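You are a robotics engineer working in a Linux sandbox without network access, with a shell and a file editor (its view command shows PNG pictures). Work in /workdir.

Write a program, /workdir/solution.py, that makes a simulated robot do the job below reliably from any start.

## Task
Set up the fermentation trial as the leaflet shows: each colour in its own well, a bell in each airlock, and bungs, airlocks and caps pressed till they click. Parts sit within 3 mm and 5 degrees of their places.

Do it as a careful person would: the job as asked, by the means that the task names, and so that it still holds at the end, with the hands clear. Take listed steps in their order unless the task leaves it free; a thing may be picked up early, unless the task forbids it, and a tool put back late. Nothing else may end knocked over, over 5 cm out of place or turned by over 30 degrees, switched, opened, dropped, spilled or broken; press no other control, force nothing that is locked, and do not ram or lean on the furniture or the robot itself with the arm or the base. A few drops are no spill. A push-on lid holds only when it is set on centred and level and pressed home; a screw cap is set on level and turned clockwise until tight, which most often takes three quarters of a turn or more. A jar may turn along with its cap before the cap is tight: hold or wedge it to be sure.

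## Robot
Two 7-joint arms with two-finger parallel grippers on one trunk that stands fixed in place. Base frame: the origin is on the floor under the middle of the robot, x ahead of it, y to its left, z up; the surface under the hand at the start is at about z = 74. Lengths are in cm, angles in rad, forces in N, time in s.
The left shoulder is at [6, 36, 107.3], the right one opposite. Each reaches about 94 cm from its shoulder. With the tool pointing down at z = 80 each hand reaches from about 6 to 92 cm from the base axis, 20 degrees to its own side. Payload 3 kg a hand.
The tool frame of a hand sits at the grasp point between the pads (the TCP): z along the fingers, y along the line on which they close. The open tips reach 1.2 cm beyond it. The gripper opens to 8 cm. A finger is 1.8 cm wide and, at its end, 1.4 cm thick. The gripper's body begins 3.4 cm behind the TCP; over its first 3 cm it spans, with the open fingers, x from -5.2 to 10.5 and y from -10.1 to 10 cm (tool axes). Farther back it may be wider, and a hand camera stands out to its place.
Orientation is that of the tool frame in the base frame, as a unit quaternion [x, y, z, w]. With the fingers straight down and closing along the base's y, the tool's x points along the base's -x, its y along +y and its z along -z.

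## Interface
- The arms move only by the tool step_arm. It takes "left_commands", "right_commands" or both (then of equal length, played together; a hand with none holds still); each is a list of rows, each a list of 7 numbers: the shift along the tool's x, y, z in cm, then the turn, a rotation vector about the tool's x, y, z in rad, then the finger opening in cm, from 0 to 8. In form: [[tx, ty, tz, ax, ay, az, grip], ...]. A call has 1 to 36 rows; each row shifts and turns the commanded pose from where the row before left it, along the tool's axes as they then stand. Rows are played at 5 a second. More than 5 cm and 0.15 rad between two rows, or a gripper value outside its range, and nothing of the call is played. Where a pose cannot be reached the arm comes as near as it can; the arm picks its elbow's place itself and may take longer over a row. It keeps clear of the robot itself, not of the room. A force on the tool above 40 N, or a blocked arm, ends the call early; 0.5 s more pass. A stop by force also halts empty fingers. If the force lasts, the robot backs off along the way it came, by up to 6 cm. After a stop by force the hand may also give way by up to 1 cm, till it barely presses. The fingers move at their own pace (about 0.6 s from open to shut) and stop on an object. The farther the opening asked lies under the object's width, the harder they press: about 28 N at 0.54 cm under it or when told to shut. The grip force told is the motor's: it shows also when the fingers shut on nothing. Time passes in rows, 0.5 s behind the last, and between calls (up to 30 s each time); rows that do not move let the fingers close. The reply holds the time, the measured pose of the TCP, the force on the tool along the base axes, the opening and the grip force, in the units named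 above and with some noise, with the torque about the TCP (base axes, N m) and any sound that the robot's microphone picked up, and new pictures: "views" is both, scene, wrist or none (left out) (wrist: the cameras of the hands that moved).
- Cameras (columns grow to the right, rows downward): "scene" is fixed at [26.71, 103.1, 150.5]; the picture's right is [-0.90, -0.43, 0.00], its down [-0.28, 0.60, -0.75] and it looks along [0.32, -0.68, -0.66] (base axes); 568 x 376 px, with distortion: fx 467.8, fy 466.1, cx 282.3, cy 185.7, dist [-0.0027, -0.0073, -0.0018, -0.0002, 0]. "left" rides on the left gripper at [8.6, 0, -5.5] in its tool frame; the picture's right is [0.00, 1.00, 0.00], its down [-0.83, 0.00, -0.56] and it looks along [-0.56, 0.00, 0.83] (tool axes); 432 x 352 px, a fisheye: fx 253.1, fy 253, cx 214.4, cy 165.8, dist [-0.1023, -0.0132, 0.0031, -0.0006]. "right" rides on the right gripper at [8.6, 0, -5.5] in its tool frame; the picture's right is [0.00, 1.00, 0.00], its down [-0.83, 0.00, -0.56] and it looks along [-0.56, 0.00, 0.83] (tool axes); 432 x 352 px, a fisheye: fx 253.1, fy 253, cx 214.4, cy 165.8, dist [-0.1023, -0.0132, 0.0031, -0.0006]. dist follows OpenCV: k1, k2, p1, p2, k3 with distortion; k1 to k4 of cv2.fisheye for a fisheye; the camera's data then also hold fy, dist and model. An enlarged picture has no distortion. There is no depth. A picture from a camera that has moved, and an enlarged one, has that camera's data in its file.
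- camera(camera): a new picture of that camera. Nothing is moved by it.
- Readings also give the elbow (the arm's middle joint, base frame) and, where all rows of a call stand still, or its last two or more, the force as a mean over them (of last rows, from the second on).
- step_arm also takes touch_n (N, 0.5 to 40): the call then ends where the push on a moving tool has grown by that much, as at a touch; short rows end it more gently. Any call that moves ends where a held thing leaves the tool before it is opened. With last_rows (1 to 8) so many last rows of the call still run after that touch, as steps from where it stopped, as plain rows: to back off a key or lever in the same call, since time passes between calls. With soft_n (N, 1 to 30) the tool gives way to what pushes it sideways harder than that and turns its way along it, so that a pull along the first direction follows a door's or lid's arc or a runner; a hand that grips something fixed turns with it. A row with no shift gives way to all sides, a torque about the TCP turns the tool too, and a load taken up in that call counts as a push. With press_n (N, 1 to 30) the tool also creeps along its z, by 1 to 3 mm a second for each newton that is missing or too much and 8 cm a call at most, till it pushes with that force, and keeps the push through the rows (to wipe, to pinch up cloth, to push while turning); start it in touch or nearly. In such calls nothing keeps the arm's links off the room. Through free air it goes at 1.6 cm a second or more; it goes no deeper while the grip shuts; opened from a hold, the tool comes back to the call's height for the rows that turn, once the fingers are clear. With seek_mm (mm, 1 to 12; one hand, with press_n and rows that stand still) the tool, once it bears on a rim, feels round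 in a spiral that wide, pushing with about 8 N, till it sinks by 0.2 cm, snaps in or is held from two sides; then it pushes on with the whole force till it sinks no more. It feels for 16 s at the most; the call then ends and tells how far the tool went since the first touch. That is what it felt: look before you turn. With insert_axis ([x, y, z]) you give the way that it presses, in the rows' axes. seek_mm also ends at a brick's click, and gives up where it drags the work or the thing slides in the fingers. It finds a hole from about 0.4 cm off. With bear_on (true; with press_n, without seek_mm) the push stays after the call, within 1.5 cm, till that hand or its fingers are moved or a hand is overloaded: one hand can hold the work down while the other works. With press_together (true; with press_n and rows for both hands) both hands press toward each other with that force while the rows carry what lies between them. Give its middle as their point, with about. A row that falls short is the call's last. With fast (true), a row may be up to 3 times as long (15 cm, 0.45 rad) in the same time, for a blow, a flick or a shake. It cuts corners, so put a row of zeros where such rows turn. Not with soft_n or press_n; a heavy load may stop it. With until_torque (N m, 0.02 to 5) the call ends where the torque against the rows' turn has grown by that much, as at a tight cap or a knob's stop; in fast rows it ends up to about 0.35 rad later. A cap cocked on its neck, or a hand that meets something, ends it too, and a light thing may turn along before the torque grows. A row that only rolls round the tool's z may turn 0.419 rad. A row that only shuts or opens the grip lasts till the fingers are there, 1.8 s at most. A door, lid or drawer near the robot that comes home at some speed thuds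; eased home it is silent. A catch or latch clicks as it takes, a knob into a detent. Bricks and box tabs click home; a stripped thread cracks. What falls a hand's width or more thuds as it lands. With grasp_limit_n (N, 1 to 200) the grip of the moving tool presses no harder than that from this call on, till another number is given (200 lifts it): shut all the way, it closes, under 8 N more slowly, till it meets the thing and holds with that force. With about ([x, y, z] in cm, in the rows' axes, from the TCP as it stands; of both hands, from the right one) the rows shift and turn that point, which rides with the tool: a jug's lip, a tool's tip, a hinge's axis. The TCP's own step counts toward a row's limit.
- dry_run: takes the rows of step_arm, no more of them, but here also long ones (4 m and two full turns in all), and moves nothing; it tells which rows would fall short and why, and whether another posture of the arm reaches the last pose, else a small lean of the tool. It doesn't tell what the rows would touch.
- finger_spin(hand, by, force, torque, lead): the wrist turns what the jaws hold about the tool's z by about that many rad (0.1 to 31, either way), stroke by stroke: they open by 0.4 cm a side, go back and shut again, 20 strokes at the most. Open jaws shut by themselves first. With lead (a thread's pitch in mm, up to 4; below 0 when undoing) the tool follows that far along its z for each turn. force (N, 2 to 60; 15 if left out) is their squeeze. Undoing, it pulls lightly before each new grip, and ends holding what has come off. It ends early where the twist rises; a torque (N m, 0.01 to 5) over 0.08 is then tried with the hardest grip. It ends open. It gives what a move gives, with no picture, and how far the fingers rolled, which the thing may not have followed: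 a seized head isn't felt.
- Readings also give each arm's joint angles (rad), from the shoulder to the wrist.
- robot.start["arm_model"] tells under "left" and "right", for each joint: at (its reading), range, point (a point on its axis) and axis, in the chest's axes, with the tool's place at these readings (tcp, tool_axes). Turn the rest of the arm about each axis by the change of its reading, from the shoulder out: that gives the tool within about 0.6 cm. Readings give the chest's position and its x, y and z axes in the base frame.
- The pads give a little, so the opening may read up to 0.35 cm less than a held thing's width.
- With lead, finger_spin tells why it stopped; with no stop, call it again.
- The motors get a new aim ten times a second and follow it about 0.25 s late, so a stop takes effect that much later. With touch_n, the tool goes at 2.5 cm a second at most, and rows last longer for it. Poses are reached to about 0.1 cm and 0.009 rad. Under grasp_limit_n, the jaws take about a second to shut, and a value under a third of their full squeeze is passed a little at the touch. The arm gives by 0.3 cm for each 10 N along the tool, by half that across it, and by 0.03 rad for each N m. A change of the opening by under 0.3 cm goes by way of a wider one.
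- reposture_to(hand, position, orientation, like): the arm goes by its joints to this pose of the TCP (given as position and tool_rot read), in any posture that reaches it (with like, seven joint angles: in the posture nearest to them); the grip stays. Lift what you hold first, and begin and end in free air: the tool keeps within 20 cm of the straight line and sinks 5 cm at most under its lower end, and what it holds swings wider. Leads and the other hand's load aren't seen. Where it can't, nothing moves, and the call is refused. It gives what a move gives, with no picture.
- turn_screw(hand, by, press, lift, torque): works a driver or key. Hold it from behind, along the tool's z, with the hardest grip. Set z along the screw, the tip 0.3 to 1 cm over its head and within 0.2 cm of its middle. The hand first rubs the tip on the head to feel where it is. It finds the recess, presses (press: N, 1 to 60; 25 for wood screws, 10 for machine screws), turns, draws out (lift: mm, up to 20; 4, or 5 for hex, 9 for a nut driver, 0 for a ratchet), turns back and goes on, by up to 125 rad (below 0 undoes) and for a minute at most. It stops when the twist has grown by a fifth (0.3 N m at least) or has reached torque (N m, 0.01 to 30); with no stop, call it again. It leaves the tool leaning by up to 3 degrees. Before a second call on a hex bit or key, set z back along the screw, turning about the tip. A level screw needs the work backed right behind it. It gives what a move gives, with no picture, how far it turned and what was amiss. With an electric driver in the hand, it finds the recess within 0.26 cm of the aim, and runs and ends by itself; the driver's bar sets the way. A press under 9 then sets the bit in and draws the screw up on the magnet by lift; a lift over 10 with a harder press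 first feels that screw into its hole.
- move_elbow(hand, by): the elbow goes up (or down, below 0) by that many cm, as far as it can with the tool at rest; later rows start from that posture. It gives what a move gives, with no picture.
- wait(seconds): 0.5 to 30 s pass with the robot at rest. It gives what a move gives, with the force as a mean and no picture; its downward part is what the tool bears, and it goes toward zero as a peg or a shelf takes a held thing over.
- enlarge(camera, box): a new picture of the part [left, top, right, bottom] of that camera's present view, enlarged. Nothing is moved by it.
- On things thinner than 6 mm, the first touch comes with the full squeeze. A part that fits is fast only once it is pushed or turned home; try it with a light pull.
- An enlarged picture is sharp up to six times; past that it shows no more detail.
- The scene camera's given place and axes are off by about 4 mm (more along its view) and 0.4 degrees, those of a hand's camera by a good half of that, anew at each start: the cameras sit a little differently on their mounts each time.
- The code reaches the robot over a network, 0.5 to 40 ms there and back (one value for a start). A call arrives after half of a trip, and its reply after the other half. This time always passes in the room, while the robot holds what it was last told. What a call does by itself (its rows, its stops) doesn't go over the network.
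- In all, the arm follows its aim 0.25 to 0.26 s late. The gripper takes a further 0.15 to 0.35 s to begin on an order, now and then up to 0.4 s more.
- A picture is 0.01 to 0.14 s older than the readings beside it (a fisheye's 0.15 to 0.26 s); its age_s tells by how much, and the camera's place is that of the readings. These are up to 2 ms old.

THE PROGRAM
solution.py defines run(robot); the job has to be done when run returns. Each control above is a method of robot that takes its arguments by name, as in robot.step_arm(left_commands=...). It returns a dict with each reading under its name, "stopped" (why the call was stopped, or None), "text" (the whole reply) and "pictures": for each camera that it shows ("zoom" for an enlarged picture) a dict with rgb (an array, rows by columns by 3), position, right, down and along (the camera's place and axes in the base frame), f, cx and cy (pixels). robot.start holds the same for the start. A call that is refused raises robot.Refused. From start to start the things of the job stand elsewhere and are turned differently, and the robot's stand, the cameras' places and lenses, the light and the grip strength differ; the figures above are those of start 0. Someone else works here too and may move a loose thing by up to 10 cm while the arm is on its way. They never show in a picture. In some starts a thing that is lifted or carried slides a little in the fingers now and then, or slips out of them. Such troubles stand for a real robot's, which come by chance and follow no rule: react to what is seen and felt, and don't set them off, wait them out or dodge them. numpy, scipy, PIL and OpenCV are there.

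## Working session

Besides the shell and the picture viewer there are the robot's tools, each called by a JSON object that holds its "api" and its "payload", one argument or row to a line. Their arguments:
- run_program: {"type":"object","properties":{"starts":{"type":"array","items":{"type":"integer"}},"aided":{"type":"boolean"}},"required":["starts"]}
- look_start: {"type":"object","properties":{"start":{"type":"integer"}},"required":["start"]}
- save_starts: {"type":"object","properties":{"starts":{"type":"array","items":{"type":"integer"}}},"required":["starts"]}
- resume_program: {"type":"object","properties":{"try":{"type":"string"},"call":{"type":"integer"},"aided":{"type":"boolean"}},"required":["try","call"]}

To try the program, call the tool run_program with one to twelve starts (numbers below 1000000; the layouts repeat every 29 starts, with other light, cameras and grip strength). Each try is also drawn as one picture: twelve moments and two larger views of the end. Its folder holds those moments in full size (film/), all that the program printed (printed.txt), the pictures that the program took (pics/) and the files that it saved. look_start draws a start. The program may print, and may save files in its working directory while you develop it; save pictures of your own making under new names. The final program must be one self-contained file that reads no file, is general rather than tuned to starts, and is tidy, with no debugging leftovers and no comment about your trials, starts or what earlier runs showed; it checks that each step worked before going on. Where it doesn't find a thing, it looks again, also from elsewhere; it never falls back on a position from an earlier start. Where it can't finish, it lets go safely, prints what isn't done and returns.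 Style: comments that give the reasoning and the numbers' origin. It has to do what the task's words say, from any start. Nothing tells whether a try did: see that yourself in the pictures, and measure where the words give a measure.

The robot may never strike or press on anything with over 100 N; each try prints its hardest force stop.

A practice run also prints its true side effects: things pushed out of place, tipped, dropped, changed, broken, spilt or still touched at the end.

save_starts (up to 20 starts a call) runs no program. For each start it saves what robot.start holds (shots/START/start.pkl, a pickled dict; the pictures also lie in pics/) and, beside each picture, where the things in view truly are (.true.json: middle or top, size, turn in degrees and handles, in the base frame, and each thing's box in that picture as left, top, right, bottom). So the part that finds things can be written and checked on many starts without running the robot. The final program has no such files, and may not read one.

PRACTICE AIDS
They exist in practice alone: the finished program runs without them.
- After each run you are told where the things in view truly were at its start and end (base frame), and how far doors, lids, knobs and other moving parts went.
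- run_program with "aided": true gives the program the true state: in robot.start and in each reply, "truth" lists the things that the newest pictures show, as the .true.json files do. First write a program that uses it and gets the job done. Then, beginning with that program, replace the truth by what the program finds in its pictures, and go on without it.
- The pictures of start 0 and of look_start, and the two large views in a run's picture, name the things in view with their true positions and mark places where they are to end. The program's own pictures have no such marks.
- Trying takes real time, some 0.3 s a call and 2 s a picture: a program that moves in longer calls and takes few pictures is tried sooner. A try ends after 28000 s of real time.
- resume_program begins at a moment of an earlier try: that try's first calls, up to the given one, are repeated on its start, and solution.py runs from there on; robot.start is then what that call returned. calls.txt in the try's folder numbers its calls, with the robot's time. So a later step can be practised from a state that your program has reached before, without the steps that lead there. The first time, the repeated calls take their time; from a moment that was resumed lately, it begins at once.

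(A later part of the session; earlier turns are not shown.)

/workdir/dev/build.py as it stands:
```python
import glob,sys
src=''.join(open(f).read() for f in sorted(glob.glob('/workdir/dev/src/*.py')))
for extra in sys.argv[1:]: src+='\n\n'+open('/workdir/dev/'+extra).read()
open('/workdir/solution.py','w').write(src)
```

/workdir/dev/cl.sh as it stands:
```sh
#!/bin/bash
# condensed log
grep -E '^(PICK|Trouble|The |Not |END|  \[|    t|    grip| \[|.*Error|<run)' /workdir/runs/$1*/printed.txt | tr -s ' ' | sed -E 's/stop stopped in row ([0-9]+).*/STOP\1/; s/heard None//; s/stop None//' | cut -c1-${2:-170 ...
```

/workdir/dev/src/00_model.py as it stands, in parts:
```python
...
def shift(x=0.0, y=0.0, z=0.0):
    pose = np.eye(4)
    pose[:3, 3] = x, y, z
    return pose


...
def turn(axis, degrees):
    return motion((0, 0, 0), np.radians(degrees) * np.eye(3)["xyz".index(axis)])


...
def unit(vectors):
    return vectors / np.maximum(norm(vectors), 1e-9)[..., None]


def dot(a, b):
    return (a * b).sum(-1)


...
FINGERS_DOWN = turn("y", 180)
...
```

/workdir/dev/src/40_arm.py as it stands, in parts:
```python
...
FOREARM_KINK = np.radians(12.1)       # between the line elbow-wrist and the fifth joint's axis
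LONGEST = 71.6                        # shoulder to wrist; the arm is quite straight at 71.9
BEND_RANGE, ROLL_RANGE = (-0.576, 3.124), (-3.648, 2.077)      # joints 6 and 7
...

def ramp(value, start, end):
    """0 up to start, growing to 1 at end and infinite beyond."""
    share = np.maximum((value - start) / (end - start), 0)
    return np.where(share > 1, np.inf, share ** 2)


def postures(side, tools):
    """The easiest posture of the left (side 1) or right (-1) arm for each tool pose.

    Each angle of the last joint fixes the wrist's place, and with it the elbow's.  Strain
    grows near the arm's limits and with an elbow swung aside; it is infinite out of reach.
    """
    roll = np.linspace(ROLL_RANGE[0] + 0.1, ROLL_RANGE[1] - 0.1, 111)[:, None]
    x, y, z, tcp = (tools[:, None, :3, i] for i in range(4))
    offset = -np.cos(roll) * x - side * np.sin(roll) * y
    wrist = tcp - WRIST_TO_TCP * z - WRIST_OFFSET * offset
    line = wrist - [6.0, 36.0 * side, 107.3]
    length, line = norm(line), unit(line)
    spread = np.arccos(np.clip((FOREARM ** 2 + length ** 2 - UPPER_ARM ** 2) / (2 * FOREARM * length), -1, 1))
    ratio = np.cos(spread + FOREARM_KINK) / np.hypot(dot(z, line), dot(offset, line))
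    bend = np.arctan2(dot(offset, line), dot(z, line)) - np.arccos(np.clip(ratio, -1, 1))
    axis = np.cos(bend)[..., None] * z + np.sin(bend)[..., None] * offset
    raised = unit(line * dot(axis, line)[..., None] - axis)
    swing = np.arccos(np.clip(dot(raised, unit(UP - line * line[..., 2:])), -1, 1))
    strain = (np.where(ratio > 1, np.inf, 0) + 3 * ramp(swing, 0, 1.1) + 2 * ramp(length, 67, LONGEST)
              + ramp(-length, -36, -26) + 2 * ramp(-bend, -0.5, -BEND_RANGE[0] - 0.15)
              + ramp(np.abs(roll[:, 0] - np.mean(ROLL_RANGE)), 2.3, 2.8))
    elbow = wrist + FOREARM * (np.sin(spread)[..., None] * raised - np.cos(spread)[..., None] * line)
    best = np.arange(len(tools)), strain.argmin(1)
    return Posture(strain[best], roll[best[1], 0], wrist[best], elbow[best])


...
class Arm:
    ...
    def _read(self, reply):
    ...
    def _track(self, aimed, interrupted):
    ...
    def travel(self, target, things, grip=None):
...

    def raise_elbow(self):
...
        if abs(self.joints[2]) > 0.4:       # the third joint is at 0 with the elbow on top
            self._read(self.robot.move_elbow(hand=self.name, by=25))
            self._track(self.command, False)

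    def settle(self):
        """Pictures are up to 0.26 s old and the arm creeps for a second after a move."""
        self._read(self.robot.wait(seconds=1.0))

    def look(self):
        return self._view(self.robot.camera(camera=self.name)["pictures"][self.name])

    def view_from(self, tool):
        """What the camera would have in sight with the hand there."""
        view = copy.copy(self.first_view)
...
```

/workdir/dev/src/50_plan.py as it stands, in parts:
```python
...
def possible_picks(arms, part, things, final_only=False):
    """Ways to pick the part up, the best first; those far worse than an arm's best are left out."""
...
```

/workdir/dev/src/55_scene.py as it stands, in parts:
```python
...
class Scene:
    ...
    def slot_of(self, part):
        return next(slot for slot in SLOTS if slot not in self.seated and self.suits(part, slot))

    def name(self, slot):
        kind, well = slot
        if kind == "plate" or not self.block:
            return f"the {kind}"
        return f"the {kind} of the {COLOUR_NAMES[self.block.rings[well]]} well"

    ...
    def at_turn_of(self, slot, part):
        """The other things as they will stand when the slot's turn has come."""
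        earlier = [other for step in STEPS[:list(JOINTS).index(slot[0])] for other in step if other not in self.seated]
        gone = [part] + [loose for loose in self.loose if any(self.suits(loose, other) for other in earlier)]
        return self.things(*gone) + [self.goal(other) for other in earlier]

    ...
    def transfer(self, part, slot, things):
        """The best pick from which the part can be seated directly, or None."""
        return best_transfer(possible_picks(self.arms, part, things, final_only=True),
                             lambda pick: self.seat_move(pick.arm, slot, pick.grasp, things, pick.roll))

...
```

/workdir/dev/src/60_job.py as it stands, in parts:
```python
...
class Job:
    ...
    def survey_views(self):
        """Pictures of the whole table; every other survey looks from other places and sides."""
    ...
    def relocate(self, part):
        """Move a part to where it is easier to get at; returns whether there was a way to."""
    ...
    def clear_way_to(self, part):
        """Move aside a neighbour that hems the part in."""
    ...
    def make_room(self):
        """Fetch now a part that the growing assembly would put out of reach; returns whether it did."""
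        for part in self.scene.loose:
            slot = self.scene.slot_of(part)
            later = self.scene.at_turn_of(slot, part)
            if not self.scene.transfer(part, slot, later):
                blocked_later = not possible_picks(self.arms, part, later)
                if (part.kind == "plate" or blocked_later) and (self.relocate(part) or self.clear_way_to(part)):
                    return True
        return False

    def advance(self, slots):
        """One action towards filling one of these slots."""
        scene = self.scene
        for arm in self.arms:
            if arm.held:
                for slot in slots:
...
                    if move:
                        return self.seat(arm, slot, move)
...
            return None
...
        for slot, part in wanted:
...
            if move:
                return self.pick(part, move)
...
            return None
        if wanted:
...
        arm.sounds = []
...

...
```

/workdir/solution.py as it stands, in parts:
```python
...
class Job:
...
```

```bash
                    move = scene.suits(arm.held, slot) and scene.seat_move(arm, slot, self.held_grasp(arm), scene.things())
                    if move:
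                        return self.seat(arm, slot, move)
                return self.set_down(arm)
        if not scene.seated and self.make_room():
            return None
        wanted = [(slot, part) for slot in slots for part in scene.loose if scene.suits(part, slot)]
        for slot, part in wanted:
            move = scene.transfer(part, slot, scene.things(part))
            if move:
                return self.pick(part, move)
        if any(self.relocate(part) for _, part in wanted) or any(self.clear_way_to(part) for _, part in wanted):
            return None
        if wanted:
            raise Changed(f"no grasp was found for the {wanted[0][1]}")
        # A part that is nowhere on the table may have dropped into its seat.
        arm = self.go_over(slots[0]).arm
        arm.sounds = []
        return self.confirm(arm, slots[0])

    def recover(self, trouble):
        """Get the hands clear; returns whether the table has to be looked over again."""
        print(f"Trying again: {trouble}.")
        changed = isinstance(trouble, Changed)
        for arm in self.arms:
            if arm.tool[2, 3] < SURVEY_Z - HOVER:
                arm.rise(5)
            if arm.held and not arm.holding():
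                print(f"The {arm.held} has slipped out of the fingers.")
                arm.held, changed = None, True
        return changed

    def work(self):
        outdated = True
        for step in STEPS:
            troubles = 0
            while slots := [slot for slot in step if slot not in self.scene.seated]:
                try:
                    if outdated:
                        self.survey()
                        outdated = False
                    self.advance(slots)
                except Trouble as trouble:
                    troubles += 1
                    outdated |= self.recover(trouble)
                    if troubles == ATTEMPTS:
                        return

    def finish(self):
        """Put down what is held, take the hands away and tell what is left undone."""
        for arm in self.arms:
            try:
                while arm.held:
                    self.set_down(arm)
                self.park(arm)
            except Trouble as trouble:
                print(f"Stopping here: {trouble}.")
        undone = [self.scene.name(slot) for slot in SLOTS if slot not in self.scene.seated]
        print("Not in place: " + ", ".join(undone) + "." if undone else "The trial is set up.")


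def run(robot):
    job = Job(robot)
    job.work()
    job.finish()
E
python - <<'E'
p='/workdir/dev/src/55_scene.py'; s=open(p).read()
s=s.replace('''    def relay(self, part, picks, slot):''','''    def relay(self, part, picks, slot, lift=0.0):''')
s=s.replace('''            there = best_transfer(picks, lambda pick: best_move(pick.arm, rest, pick.grasp, things, roll=pick.roll))
''','''            goal = rest.at(shift(z=lift) @ rest.pose)
            there = best_transfer(picks, lambda pick: best_move(pick.arm, goal, pick.grasp, things, roll=pick.roll))
''')
open(p,'w').write(s)
p='/workdir/dev/x_log.py'; s=open(p).read()
s=s.replace("def _vinit(s,picture,camera,tool,opening): _vi(s,picture,camera,tool,opening);","def _vinit(s,picture,camera,tool,opening,load=()): _vi(s,picture,camera,tool,opening,load);")
s=s.replace("_lo=Job.locate","_lo=Scene.locate").replace("Job.locate=_locate","Scene.locate=_locate")
s=s.replace("!='survey_views'","!='tour'").replace("_J[0].things()","_J[0].scene.things()").replace("len(_J[0].seated)","len(_J[0].scene.seated)")
s=s.replace("""    print(f'  [{len(_LOG)}] t""","""    if who!='sharpen' or s.support<.6: print(f'  [{len(_LOG)}] t""")
s=s.replace("""'\\n',rep['text'][:900])""","""[l for l in rep['text'].split('\\n') if 'reach' in l or 'stopped' in l],rep[s.name+'_joint angles'])""")
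s=s.replace("""tilt {np.degrees(np.arctan2(g.pose[2,0],-g.pose[2,2])):.0f} final""","""tilt {np.degrees(np.arctan2(g.pose[2,0],-g.pose[2,2])):.0f} off {g.pose[:2,3].round(2)} final""")
s=s.replace("""        print('END seated'""","""        print('\\n'*3+'.'*1500)
        print('END seated'""")
open(p,'w').write(s)
E
cat > t4.py <<'E'
# offline planning on the surveyed layouts
from lib import *
np.set_printoptions(suppress=True)
class FakeRobot:
    def __init__(s,st): s.start=pickle.load(open(f'/workdir/shots/{st}/start.pkl','rb'))
def getjob(st):
    job=Job(FakeRobot(st)); V=load_views(f'011_start{st}'); sc=job.scene
    for a in job.arms: a.roll=0
    sc.table=Table(V); sc.locate(V); return job
def desc(m): return m and f'{m.arm.name} cost {m.cost:.1f} tilt {np.degrees(np.arctan2(m.grasp.pose[2,0],-m.grasp.pose[2,2])):.0f} off {m.grasp.pose[:2,3].round(2)} dir {m.tool[:3,2].round(2)}'
def report(job):
    sc=job.scene
    for part in sorted(sc.loose,key=lambda p:list(JOINTS).index(p.kind)):
        t=time.time(); slot=sc.slot_of(part); m=sc.transfer(part,slot,sc.at_turn_of(slot,part)); tag=''
        if not m:
            picks=possible_picks(job.arms,part,sc.things(part)); r=picks and sc.relay(part,picks,slot); m=r and r[0]; tag=f'RELAY {r and r[1].pose[:2,3]} later-picks {len(possible_picks(job.arms,part,sc.at_turn_of(slot,part)))}'
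        if tag or m.cost>3: print('  ',part,part.middle().round(),tag,desc(m),f'{time.time()-t:.1f}s')
if __name__=='__main__':
  for st in map(int,sys.argv[1:]):
    job=getjob(st); t=time.time(); print('START',st); report(job); print('   total',round(time.time()-t))
E
timeout 550 python t4.py 2 5 9 10 12 13 14 17 2>&1 | tail -60
```

```text
START 2
   plate [89.  6. 76.] RELAY [42. -8.] later-picks 8 left cost 6.2 tilt 25 off [4.25 0.21] dir [ 0.42 -0.   -0.91] 1.0s
   blue cap [ 88. -40.  75.]  right cost 3.9 tilt 30 off [0. 0.] dir [ 0.25  0.43 -0.87] 2.0s
   total 29
START 5
   plate [78. 19. 76.] RELAY [42.  0.] later-picks 10 left cost 1.1 tilt -0 off [4.25 0.  ] dir [-0.  0. -1.] 2.2s
   total 28
START 9
   plate [83.  5. 76.] RELAY [ 42. -12.] later-picks 11 left cost 2.6 tilt 15 off [4.25 0.12] dir [ 0.26  0.   -0.97] 1.3s
   total 26
START 10
   plate [78.  9. 76.] RELAY [ 62. -44.] later-picks 32 right cost 2.7 tilt 20 off [-4.25  0.17] dir [ 0.34 -0.03 -0.94] 1.5s
   green airlock [ 94. -17.  78.]  right cost 10.4 tilt 55 off [0.85 0.  ] dir [ 0.8   0.17 -0.57] 1.1s
   blue airlock [ 95. -30.  78.]  right cost 5.0 tilt 35 off [0. 0.] dir [ 0.57 -0.   -0.82] 1.3s
   total 26
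START 12
   total 25
START 13
   plate [79. -0. 76.] RELAY [38. 32.] later-picks 40 right cost 1.7 tilt -10 off [ 4.25 -0.08] dir [ 0.17 -0.   -0.98] 1.5s
   total 28
START 14
   plate [78. 11. 76.] RELAY [34.  0.] later-picks 12 left cost 1.4 tilt 5 off [-4.25  0.04] dir [-0.09 -0.   -1.  ] 1.4s
   green airlock [ 94. -19.  78.]  right cost 10.2 tilt 55 off [0.85 0.  ] dir [ 0.61  0.55 -0.57] 1.4s
   total 25
START 17
   plate [90. 12. 76.] RELAY [46. 36.] later-picks 4 left cost 6.6 tilt 20 off [13.    0.17] dir [ 0.34  0.01 -0.94] 1.3s
   total 25
```

```bash
cd /workdir/dev; python - <<'E'
p='src/60_job.py'; s=open(p).read()
a=s.index('        for part in self.scene.loose:\n            slot = self.scene.slot_of(part)\n            later'); b=s.index('    def advance(')
s=s[:a]+'''        for part in self.scene.loose:
            slot = self.scene.slot_of(part)
            later = self.scene.at_turn_of(slot, part)
            # A plate that needs two grasps is best fetched while the wells beside it are empty.
            fine = self.scene.transfer(part, slot, later) if part.kind == "plate" else possible_picks(self.arms, part, later)
            if not fine and (self.relocate(part) or self.clear_way_to(part)):
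                return True
        return False

'''+s[b:]
open(p,'w').write(s)
E
python build.py x_log.py
```

```text
(no output)
```

{"api": "run_program", "payload": {
  "starts": [2,9,14,17],
  "aided": true
}}

```text
start 2: the program ran to its end; ended at 1336 s after 667 calls; force stops 0; side effects: none; picture: runs/018_start2/film.png
truly, at the start (base frame, cm): bottle block middle [59.9, 6.5, 79.9], turned 82.0 degrees; neck plate middle [89.2, 6.0, 76.0], turned -90.0 degrees; red label bottle middle [61.0, 46.4, 79.9], turned 65.0 degrees; airlock bell middle [79.5, -12.6, 75.4], turned 98.0 degrees; green label bottle middle [78.5, 43.5, 79.9], turned 120.0 degrees; airlock bell middle [59.9, -17.8, 75.4], turned 81.0 degrees; blue label bottle middle [88.1, 29.1, 79.9], turned -171.0 degrees; airlock bell middle [50.5, -23.4, 75.4], turned 30.0 degrees; red bung middle [48.1, 22.1, 75.5], turned 22.0 degrees; red airlock middle [77.7, 7.6, 77.7], turned -45.0 degrees; red dust cap middle [65.7, -24.9, 74.7], turned 108.0 degrees; green bung middle [75.6, 20.6, 75.5], turned -62.0 degrees; green airlock middle [52.4, -15.6, 77.7], turned 159.0 degrees; green dust cap middle [78.1, -3.4, 74.7], turned 141.0 degrees; blue bung middle [61.0, 27.6, 75.5], turned 67.0 degrees; blue airlock middle [72.1, -13.4, 77.7], turned 179.0 degrees
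truly, at the end (base frame, cm): bottle block middle [59.9, 6.5, 79.9], turned 82.0 degrees; neck plate middle [58.0, -40.1, 74.4], turned 180.0 degrees; red label bottle middle [58.7, -1.8, 80.7], turned -3.0 degrees; airlock bell middle [79.5, -12.6, 75.4], turned 98.0 degrees; green label bottle middle [59.9, 6.5, 80.7], turned 82.0 degrees; airlock bell middle [59.9, -17.8, 75.4], turned 81.0 degrees; blue label bottle middle [61.0, 14.9, 80.7], turned -95.0 degrees; airlock bell middle [50.5, -23.4, 75.4], turned 30.0 degrees; red bung middle [48.1, 22.1, 75.5], turned 22.0 degrees; red airlock middle [77.7, 7.6, 77.7], turned -45.0 degrees; red dust cap middle [65.7, -24.9, 74.7], turned 108.0 degrees; green bung middle [75.6, 20.6, 75.5], turned -62.0 degrees; green airlock middle [52.4, -15.6, 77.7], turned 159.0 degrees; green dust cap middle [78.1, -3.4, 74.7], turned 141.0 degrees; blue bung middle [61.0, 27.6, 75.5], turned 67.0 degrees; blue airlock middle [72.1, -13.4, 77.7], turned 179.0 degrees
oached as far as the arm can: row 3 (row 3: joint 1 at its end (1 is at the shoulder); short by 1.1 cm and 0.0 rad)'] [2.855, -1.14, -1.555, 1.621, -1.147, 1.543, -0.035]
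  [100] t1324 measure_held plate sup 0.88/94 d [-0.02  0.   -0.02] r [-0.    -0.004 -0.001] at [ 57.89 -39.93  82.99]
  [101] t1324 measure_held plate sup 0.88/94 d [-0.02  0.   -0.02] r [-0.    -0.004 -0.001] at [ 57.89 -39.93  82.99]
    t1328 right {'touch_n': 2} left [ 0.1   0.03 -0.53] F [0.6, -0.7, -2.9] open 5.44 heard None stop stopped in row 9 (right hand): the force on the tool changed by as much as was asked; the commanded pose now l
Not in place: the plate, the bung of the green well, the bung of the red well, the bung of the blue well, the airlock of the green well, the airlock of the red well, the airlock of the blue well, the bell of the green well, the bell of the red well, the bell of the blue well, the cap of the green well, the cap of the red well, the cap of the blue well.



............................................................................................................................................................................................................................................................................................................................................................................................................................................................................................................................................................................................................................................................................................................................................................................................................................................................................................................................................................................................................................................................................................................................................................................................................................................................................................................................................................................................................................................................................................................................................................
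END seated 3 cpu 218

start 9: the program ran to its end; ended at 1518 s after 779 calls; force stops 0; side effects: none; picture: runs/018_start9/film.png
truly, at the start (base frame, cm): bottle block middle [70.6, 3.5, 79.9], turned -80.0 degrees; neck plate middle [83.1, 5.7, 76.0], turned -90.0 degrees; red label bottle middle [82.7, 36.9, 79.9], turned 99.0 degrees; airlock bell middle [60.2, -1.2, 75.4], turned -96.0 degrees; green label bottle middle [77.4, 46.4, 79.9], turned 93.0 degrees; airlock bell middle [87.4, -30.1, 75.4], turned 81.0 degrees; blue label bottle middle [54.2, 40.5, 79.9], turned -46.0 degrees; airlock bell middle [88.6, -22.9, 75.4], turned 70.0 degrees; red bung middle [62.7, 29.6, 75.5], turned -132.0 degrees; red airlock middle [84.8, -35.1, 75.6], turned 92.0 degrees; red dust cap middle [52.8, -30.5, 74.7], turned 135.0 degrees; green bung middle [53.7, 20.0, 75.5], turned 127.0 degrees; green airlock middle [69.9, -30.1, 77.7], turned -135.0 degrees; green dust cap middle [70.0, -22.2, 74.7], turned 1.0 degrees; blue bung middle [69.2, 35.7, 75.5], turned 177.0 degrees; blue airlock middle [83.5, -16.2, 77.7], turned -132.0 degrees
truly, at the end (base frame, cm): bottle block middle [70.6, 3.5, 79.9], turned -80.0 degrees; neck plate middle [46.0, -0.2, 74.4], turned -60.0 degrees; red label bottle middle [69.2, 11.8, 80.7], turned 56.0 degrees; airlock bell middle [60.2, -1.2, 75.4], turned -96.0 degrees; green label bottle middle [70.7, 3.6, 80.7], turned 55.0 degrees; airlock bell middle [42.1, 28.0, 75.4], turned 148.0 degrees; blue label bottle middle [72.2, -4.9, 80.7], turned -90.0 degrees; airlock bell middle [88.6, -22.9, 75.4], turned 70.0 degrees; red bung middle [62.7, 29.6, 75.5], turned -132.0 degrees; red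 airlock middle [84.8, -35.1, 75.6], turned 92.0 degrees; red dust cap middle [52.8, -30.5, 74.7], turned 135.0 degrees; green bung middle [53.7, 20.0, 75.5], turned 127.0 degrees; green airlock middle [69.9, -30.1, 77.7], turned -135.0 degrees; green dust cap middle [70.0, -22.2, 74.7], turned 1.0 degrees; blue bung middle [69.2, 35.7, 75.5], turned 177.0 degrees; blue airlock middle [83.5, -16.2, 77.7], turned -132.0 degrees
[ 0.    -0.002  0.001] at [63.14  4.96 91.08]
  [127] t1500 seat block sup 0.00/0 d [0. 0. 0.] r [0. 0. 0.] at [70.64  3.4  79.92]
Trying again: the block is not where it was.
  [129] t1506 measure_held plate sup 0.79/100 d [-0.03 -0.    0.03] r [-0.     0.002 -0.002] at [46.    0.16 82.83]
  [130] t1506 measure_held plate sup 0.80/100 d [-0.03 -0.    0.03] r [-0.     0.002 -0.002] at [46.    0.16 82.83]
    t1510 right {'touch_n': 2} left [-0.07  0.07 -0.48] F [0.1, 0.8, -0.9] open 5.49 heard None stop stopped in row 8 (right hand): the force on the tool changed by as much as was asked; the commanded pose now l
Not in place: the plate, the bung of the green well, the bung of the blue well, the bung of the red well, the airlock of the green well, the airlock of the blue well, the airlock of the red well, the bell of the green well, the bell of the blue well, the bell of the red well, the cap of the green well, the cap of the blue well, the cap of the red well.



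............................................................................................................................................................................................................................................................................................................................................................................................................................................................................................................................................................................................................................................................................................................................................................................................................................................................................................................................................................................................................................................................................................................................................................................................................................................................................................................................................................................................................................................................................................................................................................
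END seated 3 cpu 243

start 14: the program ran to its end; ended at 1126 s after 567 calls; force stops 0; side effects: none; picture: runs/018_start14/film.png
truly, at the start (base frame, cm): bottle block middle [65.8, 10.9, 79.9], turned -98.0 degrees; neck plate middle [77.6, 11.1, 76.0], turned -88.0 degrees; red label bottle middle [62.6, 35.6, 79.9], turned -124.0 degrees; airlock bell middle [46.2, -17.6, 75.4], turned 170.0 degrees; green label bottle middle [75.9, 39.4, 79.9], turned -99.0 degrees; airlock bell middle [68.1, -15.8, 75.4], turned -52.0 degrees; blue label bottle middle [48.5, 33.9, 79.9], turned 83.0 degrees; airlock bell middle [53.0, -33.5, 75.4], turned -36.0 degrees; red bung middle [65.5, 47.3, 75.5], turned -32.0 degrees; red airlock middle [65.8, -22.6, 77.7], turned 10.0 degrees; red dust cap middle [45.5, -3.3, 74.7], turned -95.0 degrees; green bung middle [44.4, 9.1, 75.5], turned -63.0 degrees; green airlock middle [94.3, -19.0, 77.7], turned 41.0 degrees; green dust cap middle [54.7, -19.6, 74.7], turned 25.0 degrees; blue bung middle [49.5, 42.3, 75.5], turned -101.0 degrees; blue airlock middle [44.2, -34.0, 77.7], turned 106.0 degrees
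truly, at the end (base frame, cm): bottle block middle [65.8, 10.9, 79.9], turned -98.0 degrees; neck plate middle [79.6, 10.4, 76.0], turned -81.0 degrees; red label bottle middle [62.6, 35.6, 79.9], turned -124.0 degrees; airlock bell middle [46.2, -17.6, 75.4], turned 170.0 degrees; green label bottle middle [75.9, 39.4, 79.9], turned -99.0 degrees; airlock bell middle [68.1, -15.8, 75.4], turned -52.0 degrees; blue label bottle middle [48.5, 33.9, 79.9], turned 83.0 degrees; airlock bell middle [53.0, -33.5, 75.4], turned -36.0 degrees; red bung middle [65.5, 47.3, 75.5], turned -32.0 degrees; red airlock middle [65.8, -22.6, 77.7], turned 10.0 degrees; red dust cap middle [45.5, -3.3, 74.7], turned -95.0 degrees; green bung middle [44.4, 9.1, 75.5], turned -63.0 degrees; green airlock middle [94.3, -19.0, 77.7], turned 41.0 degrees; green dust cap middle [54.7, -19.6, 74.7], turned 25.0 degrees; blue bung middle [49.5, 42.3, 75.5], turned -101.0 degrees; blue airlock middle [44.2, -34.0, 77.7], turned 106.0 degrees
.71 | green bottle [76.2 39.3] 0.69 | yellow bell [ 52.9 -33.5] 0.69 | yellow bell [ 46.1 -17.6] 0.69 | red airlock [ 65.9 -22.4] 0.68 | blue airlock [ 44.2 -33.9] 0.68
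PICK t1084 plate at [79.6 10.5 76. ] left cost 1.4 tilt -0 off [-4.25  0.  ] final False roll 0.4
  [75] t1112 pick plate sup 1.00/183 d [ 0.05 -0.14 -0.  ] r [0.    0.    0.006] at [79.61 10.35 76.  ]
    t1116 left {'touch_n': 4.5} left [-0.04  0.    0.09] F [0.5, 0.5, -0.5] open 6.5 heard None stop None
Trying again: the fingers shut to 4.45 cm on the plate.
Not in place: the bottle of the green well, the bottle of the blue well, the bottle of the red well, the plate, the bung of the green well, the bung of the blue well, the bung of the red well, the airlock of the green well, the airlock of the blue well, the airlock of the red well, the bell of the green well, the bell of the blue well, the bell of the red well, the cap of the green well, the cap of the blue well, the cap of the red well.



............................................................................................................................................................................................................................................................................................................................................................................................................................................................................................................................................................................................................................................................................................................................................................................................................................................................................................................................................................................................................................................................................................................................................................................................................................................................................................................................................................................................................................................................................................................................................................
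END seated 0 cpu 173

start 17: the program ran to its end; ended at 1302 s after 652 calls; force stops 0; side effects: none; picture: runs/018_start17/film.png
truly, at the start (base frame, cm): bottle block middle [78.1, 5.8, 79.9], turned -90.0 degrees; neck plate middle [89.2, 12.1, 76.0], turned -89.0 degrees; red label bottle middle [59.1, 45.1, 79.9], turned -73.0 degrees; airlock bell middle [65.4, -7.2, 75.4], turned -134.0 degrees; green label bottle middle [82.4, 45.6, 79.9], turned -5.0 degrees; airlock bell middle [85.7, -35.4, 75.4], turned -172.0 degrees; blue label bottle middle [59.8, 25.5, 79.9], turned -8.0 degrees; airlock bell middle [81.2, -35.7, 75.4], turned -4.0 degrees; red bung middle [68.8, 15.4, 75.5], turned 148.0 degrees; red airlock middle [52.5, 8.9, 77.7], turned 20.0 degrees; red dust cap middle [44.5, -10.6, 74.7], turned 178.0 degrees; green bung middle [74.0, 39.1, 75.5], turned -81.0 degrees; green airlock middle [72.0, -14.4, 77.7], turned -118.0 degrees; green dust cap middle [58.7, -10.6, 74.7], turned -23.0 degrees; blue bung middle [82.0, 26.7, 75.5], turned -94.0 degrees; blue airlock middle [74.1, -29.5, 77.7], turned -109.0 degrees
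truly, at the end (base frame, cm): bottle block middle [78.1, 5.8, 79.9], turned -90.0 degrees; neck plate middle [54.2, 40.2, 74.4], turned 90.0 degrees; red label bottle middle [78.2, 14.2, 80.7], turned -146.0 degrees; airlock bell middle [65.4, -7.2, 75.4], turned -134.0 degrees; green label bottle middle [78.1, 5.8, 80.7], turned -48.0 degrees; airlock bell middle [85.7, -35.4, 75.4], turned -172.0 degrees; blue label bottle middle [78.0, -2.7, 80.7], turned 4.0 degrees; airlock bell middle [81.2, -35.7, 75.4], turned -4.0 degrees; red bung middle [68.8, 15.4, 75.5], turned 148.0 degrees; red airlock middle [52.5, 8.9, 77.7], turned 20.0 degrees; red dust cap middle [44.5, -10.6, 74.7], turned 178.0 degrees; green bung middle [74.0, 39.1, 75.5], turned -81.0 degrees; green airlock middle [72.0, -14.4, 77.7], turned -118.0 degrees; green dust cap middle [58.7, -10.6, 74.7], turned -23.0 degrees; blue bung middle [82.0, 26.7, 75.5], turned -94.0 degrees; blue airlock middle [74.1, -29.5, 77.7], turned -109.0 degrees
-0.01] r [0.    0.002 0.001] at [78.12  5.43 91.11]
  [108] t1284 seat block sup 0.00/0 d [0. 0. 0.] r [0. 0. 0.] at [77.99  5.71 79.89]
Trying again: the block is not where it was.
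  [110] t1292 measure_held plate sup 0.85/122 d [ 0.02 -0.03  0.01] r [0.001 0.    0.001] at [53.72 40.32 82.75]
  [111] t1292 measure_held plate sup 0.85/122 d [ 0.02 -0.03  0.01] r [0.001 0.    0.001] at [53.72 40.32 82.75]
    t1296 left {'touch_n': 2} left [-0.14  0.04 -0.57] F [0.5, -0.1, -1.7] open 5.47 heard None stop stopped in row 8 (left hand): the force on the tool changed by as much as was asked; the commanded pose now li
Not in place: the plate, the bung of the green well, the bung of the blue well, the bung of the red well, the airlock of the green well, the airlock of the blue well, the airlock of the red well, the bell of the green well, the bell of the blue well, the bell of the red well, the cap of the green well, the cap of the blue well, the cap of the red well.



............................................................................................................................................................................................................................................................................................................................................................................................................................................................................................................................................................................................................................................................................................................................................................................................................................................................................................................................................................................................................................................................................................................................................................................................................................................................................................................................................................................................................................................................................................................................................................
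END seated 3 cpu 178
```

```bash
cd /workdir; for d in runs/018_*; do echo $d; grep -E '^(Trying|The |Not |Stopping|END|.*Error|    SHORT)' $d/printed.txt | cut -c1-220; grep -c seek_mm $d/printed.txt; grep -c pop $d/printed.txt; done
```

```text
runs/018_start14
Trying again: the fingers shut to 4.46 cm on the plate.
Trying again: the fingers shut to 4.45 cm on the plate.
Trying again: the fingers shut to 4.42 cm on the plate.
Trying again: the fingers shut to 4.43 cm on the plate.
Trying again: the fingers shut to 4.45 cm on the plate.
Trying again: the fingers shut to 4.42 cm on the plate.
Trying again: the fingers shut to 4.46 cm on the plate.
Trying again: the fingers shut to 4.44 cm on the plate.
Trying again: the fingers shut to 4.4 cm on the plate.
Trying again: the fingers shut to 4.45 cm on the plate.
Not in place: the bottle of the green well, the bottle of the blue well, the bottle of the red well, the plate, the bung of the green well, the bung of the blue well, the bung of the red well, the airlock of the green we
END seated 0 cpu 173
0
0
runs/018_start17
Trying again: the fingers shut to 4.46 cm on the plate.
Trying again: the block is not where it was.
Trying again: the block is not where it was.
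Trying again: the block is not where it was.
Trying again: the block is not where it was.
Trying again: the block is not where it was.
Trying again: the block is not where it was.
Trying again: the block is not where it was.
Trying again: the block is not where it was.
Trying again: the block is not where it was.
Trying again: the block is not where it was.
Not in place: the plate, the bung of the green well, the bung of the blue well, the bung of the red well, the airlock of the green well, the airlock of the blue well, the airlock of the red well, the bell of the green we
END seated 3 cpu 178
0
0
runs/018_start2
Trying again: the fingers shut to 4.37 cm on the plate.
Trying again: the fingers shut to 4.36 cm on the plate.
Trying again: the fingers shut to 4.36 cm on the plate.
Trying again: the fingers shut to 4.36 cm on the plate.
Trying again: the fingers shut to 4.37 cm on the plate.
Trying again: the fingers shut to 4.35 cm on the plate.
Trying again: the fingers shut to 4.38 cm on the plate.
Trying again: the fingers shut to 4.38 cm on the plate.
Trying again: the fingers shut to 4.4 cm on the plate.
    SHORT right aim [53.4 10.5 92.1] pred Posture(strain=array([0.00189459]), roll=array([-0.63481818]), wrist=array([[ 46.99044411,   2.7570408 , 112.57230343]]), elbow=array([[ 21.55435335, -20.45606003, 131.44795275]]
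Trying again: the right arm stopped short.
    SHORT right aim [53.6  8.6 96.9] pred Posture(strain=array([0.00178794]), roll=array([-0.63481818]), wrist=array([[ 47.02843831,   2.65079721, 116.57468275]]), elbow=array([[ 20.56099074, -21.4820183 , 132.67481736]]
    SHORT right aim [53.4 10.5 92.1] pred Posture(strain=array([0.00180469]), roll=array([-0.63481818]), wrist=array([[ 47.02843831,   2.66079721, 116.48468275]]), elbow=array([[ 20.58243489, -21.45423848, 132.64657796]]
Trying again: the right arm stopped short.
    SHORT right aim [53.4 10.5 92.1] pred Posture(strain=array([0.00178494]), roll=array([-0.63481818]), wrist=array([[ 47.04843831,   2.59079721, 121.05468275]]), elbow=array([[ 19.58346777, -22.45150062, 133.73110229]]
Trying again: the right arm stopped short.
    SHORT right aim [ 53.7   8.4 105.4] pred Posture(strain=array([0.00286791]), roll=array([-0.63481818]), wrist=array([[ 47.11775035,   2.3505789 , 123.55247406]]), elbow=array([[ 19.00774797, -22.90173819, 134.2427101
    SHORT right aim [53.4 10.5 92.1] pred Posture(strain=array([0.00233507]), roll=array([-0.63481818]), wrist=array([[ 47.20702382,   2.37023736, 122.62256036]]), elbow=array([[ 19.27646589, -22.76151727, 134.04235645]]
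Trying again: the right arm stopped short.
    SHORT right aim [53.4 10.5 92.1] pred Posture(strain=array([0.00270174]), roll=array([-0.63481818]), wrist=array([[ 47.18702382,   2.51023736, 121.85256036]]), elbow=array([[ 19.40683348, -22.51675764, 133.85437048]]
Trying again: the right arm stopped short.
    SHORT right aim [53.4 10.5 92.1] pred Posture(strain=array([0.00236954]), roll=array([-0.63481818]), wrist=array([[ 47.23702382,   2.44023736, 121.31256036]]), elbow=array([[ 19.55297498, -22.47578323, 133.75917667]]
Trying again: the right arm stopped short.
    SHORT right aim [ 54.    8.4 105.7] pred Posture(strain=array([0.00102815]), roll=array([-0.63481818]), wrist=array([[ 47.4631186 ,   2.29786944, 123.23723712]]), elbow=array([[ 19.45154761, -23.00186442, 134.0727461
    SHORT right aim [53.4 10.5 92.1] pred Posture(strain=array([0.00090572]), roll=array([-0.63481818]), wrist=array([[ 47.48708514,   2.34986248, 122.36826658]]), elbow=array([[ 19.65115474, -22.83947594, 133.89176904]]
Trying again: the right arm stopped short.
    SHORT right aim [53.4 10.5 92.1] pred Posture(strain=array([0.00082419]), roll=array([-0.63481818]), wrist=array([[ 47.48708514,   2.33986248, 121.01826658]]), elbow=array([[ 19.91805006, -22.61537077, 133.64037173]]
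Trying again: the right arm stopped short.
    SHORT right aim [ 54.1   8.4 105.4] pred Posture(strain=array([0.00058989]), roll=array([-0.63481818]), wrist=array([[ 47.63505874,   2.21396473, 123.86023782]]), elbow=array([[ 19.4986503 , -23.18089334, 134.1352854
    SHORT right aim [53.4 10.5 92.1] pred Posture(strain=array([0.00048375]), roll=array([-0.63481818]), wrist=array([[ 47.66583901,   2.30733513, 123.00120306]]), elbow=array([[ 19.70798134, -23.00556132, 133.9441628 ]]
Trying again: the right arm stopped short.
    SHORT right aim [53.4 10.5 92.1] pred Posture(strain=array([0.00000022]), roll=array([-0.63481818]), wrist=array([[ 47.48593435,   2.23579511, 121.10601067]]), elbow=array([[ 20.13145973, -22.96700989, 133.70300389]]
Trying again: the right arm stopped short.
    SHORT right aim [ 54.2   8.6 105.6] pred Posture(strain=array([0.00000265]), roll=array([-0.63481818]), wrist=array([[ 47.50156101,   2.16360155, 123.79574245]]), elbow=array([[ 19.61479806, -23.45129121, 134.2043264
Not in place: the plate, the bung of the green well, the bung of the red well, the bung of the blue well, the airlock of the green well, the airlock of the red well, the airlock of the blue well, the bell of the green we
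END seated 3 cpu 218
0
0
runs/018_start9
Trying again: the fingers shut to 4.46 cm on the plate.
Trying again: the fingers shut to 4.32 cm on the plate.
Trying again: the fingers shut to 4.34 cm on the plate.
Trying again: the block is not where it was.
Trying again: the block is not where it was.
Trying again: the block is not where it was.
Trying again: the block is not where it was.
Trying again: the block is not where it was.
Trying again: the block is not where it was.
Trying again: the block is not where it was.
Trying again: the block is not where it was.
Trying again: the block is not where it was.
Trying again: the block is not where it was.
Not in place: the plate, the bung of the green well, the bung of the blue well, the bung of the red well, the airlock of the green well, the airlock of the blue well, the airlock of the red well, the bell of the green we
END seated 3 cpu 243
0
0
```

```bash
cd /workdir/dev; ./cl.sh 018_start14 150 | grep -E 'pick plate|touch_n' | head -8; ./cl.sh 018_start9 420 | grep -E 'LOCATE|PICK' | head -12 | cut -c1-700
python - <<'E'
p='src/40_arm.py'; s=open(p).read()
a=s.index('    def raise_elbow(self):'); b=s.index('    def settle(self):')
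s=s[:a]+'''    def raise_elbow(self):
        """Left alone, the elbow drifts aside from move to move until the shoulder winds up."""
        posture = postures(self.side, self.command[None])
        wrist, elbow = (point[0] - shoulder(self.side) for point in (posture.wrist, posture.elbow))
        ahead = unit(wrist * [1, 1, 0])
        # With the elbow on top the third joint is at 0 and the first points at the wrist.
        like = [-self.side * np.arctan2(ahead[1], ahead[0]), np.arctan2(dot(elbow, ahead), elbow[2]) - ELBOW_KINK,
                0.0, *self.joints[3:6], posture.roll[0]]
        if abs(self.joints[2]) > 0.45:
            self._read(self.robot.reposture_to(
                hand=self.name, position=self.command[:3, 3].tolist(), like=[*map(float, like)],
                orientation=Rotation.from_matrix(self.command[:3, :3]).as_quat().tolist()))
            self._track(self.command, False)

'''+s[b:]
s=s.replace('''LONGEST = 71.6 ''','''ELBOW_KINK = np.radians(14.6)         # between the line shoulder-elbow and the third joint's axis
LONGEST = 71.6 ''')
s=s.replace('''def ramp(''','''def shoulder(side):
    return np.array([6.0, 36.0 * side, 107.3])


def ramp(''').replace("line = wrist - [6.0, 36.0 * side, 107.3]","line = wrist - shoulder(side)")
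open(p,'w').write(s)
E
cat > x_rep.py <<'E'
def run(robot):
    np.set_printoptions(suppress=True,linewidth=250,precision=2)
    job=Job(robot); job.scene.complete=True
    re0=Arm.raise_elbow
    def re1(s):
        t=s.reply['time_s']; a=s.tool; q=np.array(s.joints)
        try: re0(s)
        except Exception as e: print('EXC',str(e)[:200])
        if s.reply['time_s']!=t: print(s.name[0],a[:3,3].round(),q,'->',np.array(s.joints),round(s.reply['time_s']-t,1),'s',(s.tool-a)[:3,3].round(2),[l for l in s.reply['text'].split('\n') if ':' not in l[:22] and 'allow' not in l])
    Arm.raise_elbow=re1
    Arm.look=lambda s:None; Arm.settle=lambda s:None
    for k in range(4): job.survey_views()
    print('wind up')
    Arm.raise_elbow=lambda s:None
    arm=job.arms[1]
    for k in range(4):
        for x,y,z,h in ((55,25,100,-40),(40,-54,112,0),(75,-40,100,150)):
            try: arm.travel(shift(x,y,z)@turn('z',h)@FINGERS_DOWN,[])
            except Trouble as e: print(e)
        print(np.array(arm.joints))
        if abs(arm.joints[2])>1.6: break
    re1(arm); re1(arm)
E
python build.py x_rep.py
```

```text
 [12] t190 pick plate sup 1.00/183 d [ 0.02 -0.06 -0. ] r [0. 0. 0.005] at [77.7 11.04 76. ]
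 t194 left {'touch_n': 4.5} left [-0.01 -0.09 0.02] F [0.0, -0.4, -0.3] open 6.51  
 [19] t298 pick plate sup 0.99/183 d [ 0.02 -0.15 -0. ] r [0. 0. 0.007] at [77.9 11.07 76. ]
 t303 left {'touch_n': 4.5} left [-0.03 -0.05 -0.04] F [0.5, -0.2, 0.8] open 6.44  
 [26] t397 pick plate sup 1.00/184 d [ 0.02 -0.09 -0. ] r [0. 0. 0.004] at [78.06 11.01 76. ]
 t402 left {'touch_n': 4.5} left [ 0.03 -0.13 -0.03] F [0.4, -0.8, -0.2] open 6.45  
 [33] t502 pick plate sup 1.00/183 d [-0.01 -0.17 -0. ] r [0. 0. 0.007] at [78.21 11.01 76. ]
 t506 left {'touch_n': 4.5} left [ 0.02 -0.12 0.06] F [0.5, 0.8, -0.7] open 6.49  
 [10] LOCATE 16 plate [83.2 5.5] 0.00 | red cap [ 52.7 -30.6] 0.88 | red bung [62.8 29.4] 0.85 | green cap [ 69.9 -22.2] 0.81 | green bung [53.7 19.8] 0.80 | blue cap [51.1 11.2] 0.77 | green airlock [ 69.9 -30.3] 0.76 | blue bung [69.2 35.6] 0.75 | blue airlock [ 83.3 -16.3] 0.75 | yellow bell [60.1 -1.2] 0.73 | red bottle [82.8 36.7] 0.73 | green bottle [77.4 46.4] 0.71 | yellow bell [ 87.3 -30.2] 0.70 | blue bottl
PICK t158 plate at [83.2 5.5 76. ] left cost 2.7 tilt 15 off [4.25 0.12] final False roll -2.7
 [17] LOCATE 16 plate [83.4 5.6] 0.00 | red bung [63. 29.5] 0.87 | red cap [ 52.7 -30.4] 0.86 | green cap [ 69.9 -22.1] 0.82 | green bung [53.8 19.8] 0.78 | green airlock [ 69.8 -29.9] 0.78 | blue airlock [ 83.3 -15.9] 0.77 | yellow bell [ 87.4 -30. ] 0.76 | blue bung [69.4 35.5] 0.75 | blue cap [51.1 11.2] 0.75 | blue bottle [54.2 40.3] 0.71 | yellow bell [ 88.6 -22.7] 0.67 | red airlock [ 84.7 -35. ] 0.67 axis[1. 0
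PICK t264 plate at [83.4 5.6 76. ] left cost 2.5 tilt 20 off [4.25 0.17] final False roll -2.6
 [24] LOCATE 16 plate [83.6 5.4] 0.00 | red cap [ 52.7 -30.6] 0.87 | red bung [62.8 29.5] 0.84 | green cap [ 69.9 -22.2] 0.81 | green bung [53.7 19.8] 0.80 | blue cap [50.9 11.3] 0.77 | blue bung [69.3 35.6] 0.76 | green airlock [ 69.9 -30.2] 0.75 | blue airlock [ 83.4 -16.2] 0.74 | yellow bell [60.1 -1.1] 0.72 | red bottle [82.6 36.7] 0.72 | yellow bell [ 87.3 -30.3] 0.70 | green bottle [77.5 46.4] 0.70 | blue bottl
PICK t365 plate at [83.6 5.4 76. ] left cost 2.6 tilt 20 off [4.25 0.17] final False roll -2.6
 [31] LOCATE 16 plate [83.7 5.6] 0.00 | red bung [63. 29.5] 0.87 | red cap [ 52.7 -30.5] 0.87 | green cap [ 69.9 -22. ] 0.82 | green bung [53.7 19.9] 0.79 | green airlock [ 69.9 -30. ] 0.78 | blue airlock [ 83.4 -15.9] 0.76 | yellow bell [ 87.4 -30. ] 0.76 | blue cap [51.1 11.4] 0.75 | blue bung [69.3 35.6] 0.75 | blue bottle [54.3 40.3] 0.69 | red airlock [ 84.7 -34.9] 0.67 axis[1. 0. 0.] | yellow bell [60.2 -1.3] 0
PICK t475 plate at [83.7 5.6 76. ] left cost 2.6 tilt 20 off [4.25 0.17] final False roll -2.6
PICK t525 yellow bell at [ 87.4 -30. 75.4] right cost 3.2 tilt 25 off [0. 0.] final True roll 1.8
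PICK t592 green bottle at [77.5 46.4 79.9] left cost 0.5 tilt -0 off [0. 0.] final True roll -0.3
PICK t653 blue bottle at [54.3 40.3 79.9] left cost 1.0 tilt -5 off [0. 0.] final True roll -0.4
PICK t687 red bottle at [83.2 36.9 79.9] left cost 0.8 tilt -0 off [0. 0.] final True roll -0.4
```

{"api": "run_program", "payload": {
  "starts": [0],
  "aided": true
}}

```text
start 0: the program ran to its end; ended at 213 s after 72 calls; force stops 0; side effects: none; picture: runs/019_start0/film.png
truly, at the start (base frame, cm): bottle block middle [65.5, 20.0, 79.9], turned -90.0 degrees; neck plate middle [78.8, 17.5, 76.0], turned -85.0 degrees; red label bottle middle [67.5, 74.1, 79.9], turned 67.0 degrees; airlock bell middle [57.1, -22.3, 75.4], turned 53.0 degrees; green label bottle middle [58.1, 48.4, 79.9], turned 6.0 degrees; airlock bell middle [39.0, -6.1, 75.4], turned -107.0 degrees; blue label bottle middle [78.4, 63.4, 79.9], turned 150.0 degrees; airlock bell middle [44.1, -5.9, 75.4], turned 52.0 degrees; red bung middle [55.2, 27.2, 75.5], turned -74.0 degrees; red airlock middle [51.0, 17.3, 77.7], turned -98.0 degrees; red dust cap middle [42.8, 10.2, 74.7], turned -25.0 degrees; green bung middle [66.5, 39.5, 75.5], turned 10.0 degrees; green airlock middle [66.2, -0.1, 77.7], turned 27.0 degrees; green dust cap middle [68.8, -29.5, 74.7], turned -119.0 degrees; blue bung middle [70.7, 45.7, 75.5], turned 27.0 degrees; blue airlock middle [71.7, -2.7, 77.7], turned 0.0 degrees
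truly, at the end (base frame, cm): bottle block middle [65.5, 20.0, 79.9], turned -90.0 degrees; neck plate middle [78.8, 17.5, 76.0], turned -85.0 degrees; red label bottle middle [67.5, 74.1, 79.9], turned 67.0 degrees; airlock bell middle [57.1, -22.3, 75.4], turned 53.0 degrees; green label bottle middle [58.1, 48.4, 79.9], turned 6.0 degrees; airlock bell middle [39.0, -6.1, 75.4], turned -107.0 degrees; blue label bottle middle [78.4, 63.4, 79.9], turned 150.0 degrees; airlock bell middle [44.1, -5.9, 75.4], turned 52.0 degrees; red bung middle [55.2, 27.2, 75.5], turned -74.0 degrees; red airlock middle [51.0, 17.3, 77.7], turned -98.0 degrees; red dust cap middle [42.8, 10.2, 74.7], turned -25.0 degrees; green bung middle [66.5, 39.5, 75.5], turned 10.0 degrees; green airlock middle [66.2, -0.1, 77.7], turned 27.0 degrees; green dust cap middle [68.8, -29.5, 74.7], turned -119.0 degrees; blue bung middle [70.7, 45.7, 75.5], turned 27.0 degrees; blue airlock middle [71.7, -2.7, 77.7], turned 0.0 degrees
r [ 40. -54. 112.] [ 0.26 -0.68 -0.62  2.45 -0.39  1.29 -0.14] -> [-0.22 -0.56 -0.23  2.47 -0.13  1.22 -0.37] 1.5 s [-0.03  0.04 -0.03] []
l [ 46.  58. 108.] [ 0.09 -0.33 -0.55  2.35 -0.19  1.09 -0.35] -> [-0.35 -0.28 -0.14  2.35 -0.04  1.07 -0.47] 1.5 s [-0.02  0.03 -0.04] []
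r [ 76. -14. 108.] [ 0.64  0.5  -0.48  1.48  0.56  1.03  2.07] -> [ 0.64  0.5  -0.48  1.49  0.56  1.03  2.08] 0.7 s [-0.08  0.08 -0.02] []
r [ 64. -14. 108.] [ 1.36  0.19 -1.09  2.    0.55  0.86  2.07] -> [ 1.36  0.19 -1.09  2.    0.55  0.87  2.07] 0.7 s [0.01 0.   0.  ] []
r [ 46. -14. 108.] [ 1.52 -0.48 -0.92  2.34 -0.42  1.15  0.85] -> [ 0.8  -0.29 -0.28  2.35 -0.1   1.07  0.58] 1.9 s [ 0.04  0.02 -0.08] []
r [ 40. -54. 112.] [ 0.4  -0.75 -0.73  2.45 -0.48  1.33 -0.06] -> [-0.22 -0.56 -0.23  2.48 -0.13  1.21 -0.37] 1.7 s [-0.01  0.04  0.04] []
l [ 40.  54. 112.] [ 0.29 -0.7  -0.65  2.46 -0.41  1.3  -0.11] -> [-0.21 -0.56 -0.23  2.48 -0.13  1.22 -0.37] 1.6 s [ 0.01  0.01 -0.03] []
l [ 40.  54. 112.] [ 0.12 -0.64 -0.52  2.47 -0.31  1.26 -0.21] -> [-0.29 -0.55 -0.17  2.48 -0.09  1.22 -0.41] 1.4 s [ 0.05 -0.01  0.01] []
r [ 76. -14. 108.] [ 0.64  0.5  -0.48  1.48  0.56  1.03  2.07] -> [ 0.64  0.5  -0.48  1.48  0.56  1.03  2.07] 0.7 s [-0.01 -0.01 -0.02] []
r [ 64. -14. 108.] [ 1.35  0.19 -1.08  2.    0.55  0.86  2.08] -> [ 1.35  0.19 -1.08  2.    0.54  0.86  2.08] 0.7 s [-0.05 -0.16 -0.02] []
r [ 46. -14. 108.] [ 1.51 -0.48 -0.92  2.34 -0.42  1.14  0.84] -> [ 0.8  -0.29 -0.28  2.35 -0.09  1.07  0.57] 1.9 s [ 0.04 -0.04  0.01] []
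wind up
[ 2.24 -0.92 -1.92  1.5  -0.87  1.34 -2.23]
r [ 75. -40. 100.] [ 2.24 -0.92 -1.92  1.5  -0.87  1.34 -2.23] -> [-0.47  0.56  0.52  1.53 -0.3   1.13 -2.5 ] 5.2 s [0.01 0.03 0.05] []
r [ 75. -40. 100.] [-0.47  0.56  0.52  1.53 -0.3   1.13 -2.5 ] -> [-0.19  0.51  0.17  1.54 -0.09  1.1  -2.62] 1.3 s [-0.01  0.02  0.02] []
```

```bash
cat /workdir/runs/019_start0/printed.txt | tr -s ' ' | cut -c1-230 | head -40
```

```text
r [ 40. -54. 112.] [ 0.26 -0.68 -0.62 2.45 -0.39 1.29 -0.14] -> [-0.22 -0.56 -0.23 2.47 -0.13 1.22 -0.37] 1.5 s [-0.03 0.04 -0.03] []
l [ 46. 58. 108.] [ 0.09 -0.33 -0.55 2.35 -0.19 1.09 -0.35] -> [-0.35 -0.28 -0.14 2.35 -0.04 1.07 -0.47] 1.5 s [-0.02 0.03 -0.04] []
r [ 76. -14. 108.] [ 0.64 0.5 -0.48 1.48 0.56 1.03 2.07] -> [ 0.64 0.5 -0.48 1.49 0.56 1.03 2.08] 0.7 s [-0.08 0.08 -0.02] []
r [ 64. -14. 108.] [ 1.36 0.19 -1.09 2. 0.55 0.86 2.07] -> [ 1.36 0.19 -1.09 2. 0.55 0.87 2.07] 0.7 s [0.01 0. 0. ] []
r [ 46. -14. 108.] [ 1.52 -0.48 -0.92 2.34 -0.42 1.15 0.85] -> [ 0.8 -0.29 -0.28 2.35 -0.1 1.07 0.58] 1.9 s [ 0.04 0.02 -0.08] []
r [ 40. -54. 112.] [ 0.4 -0.75 -0.73 2.45 -0.48 1.33 -0.06] -> [-0.22 -0.56 -0.23 2.48 -0.13 1.21 -0.37] 1.7 s [-0.01 0.04 0.04] []
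l [ 40. 54. 112.] [ 0.29 -0.7 -0.65 2.46 -0.41 1.3 -0.11] -> [-0.21 -0.56 -0.23 2.48 -0.13 1.22 -0.37] 1.6 s [ 0.01 0.01 -0.03] []
l [ 40. 54. 112.] [ 0.12 -0.64 -0.52 2.47 -0.31 1.26 -0.21] -> [-0.29 -0.55 -0.17 2.48 -0.09 1.22 -0.41] 1.4 s [ 0.05 -0.01 0.01] []
r [ 76. -14. 108.] [ 0.64 0.5 -0.48 1.48 0.56 1.03 2.07] -> [ 0.64 0.5 -0.48 1.48 0.56 1.03 2.07] 0.7 s [-0.01 -0.01 -0.02] []
r [ 64. -14. 108.] [ 1.35 0.19 -1.08 2. 0.55 0.86 2.08] -> [ 1.35 0.19 -1.08 2. 0.54 0.86 2.08] 0.7 s [-0.05 -0.16 -0.02] []
r [ 46. -14. 108.] [ 1.51 -0.48 -0.92 2.34 -0.42 1.14 0.84] -> [ 0.8 -0.29 -0.28 2.35 -0.09 1.07 0.57] 1.9 s [ 0.04 -0.04 0.01] []
wind up
[ 2.24 -0.92 -1.92 1.5 -0.87 1.34 -2.23]
r [ 75. -40. 100.] [ 2.24 -0.92 -1.92 1.5 -0.87 1.34 -2.23] -> [-0.47 0.56 0.52 1.53 -0.3 1.13 -2.5 ] 5.2 s [0.01 0.03 0.05] []
r [ 75. -40. 100.] [-0.47 0.56 0.52 1.53 -0.3 1.13 -2.5 ] -> [-0.19 0.51 0.17 1.54 -0.09 1.1 -2.62] 1.3 s [-0.01 0.02 0.02] []
```

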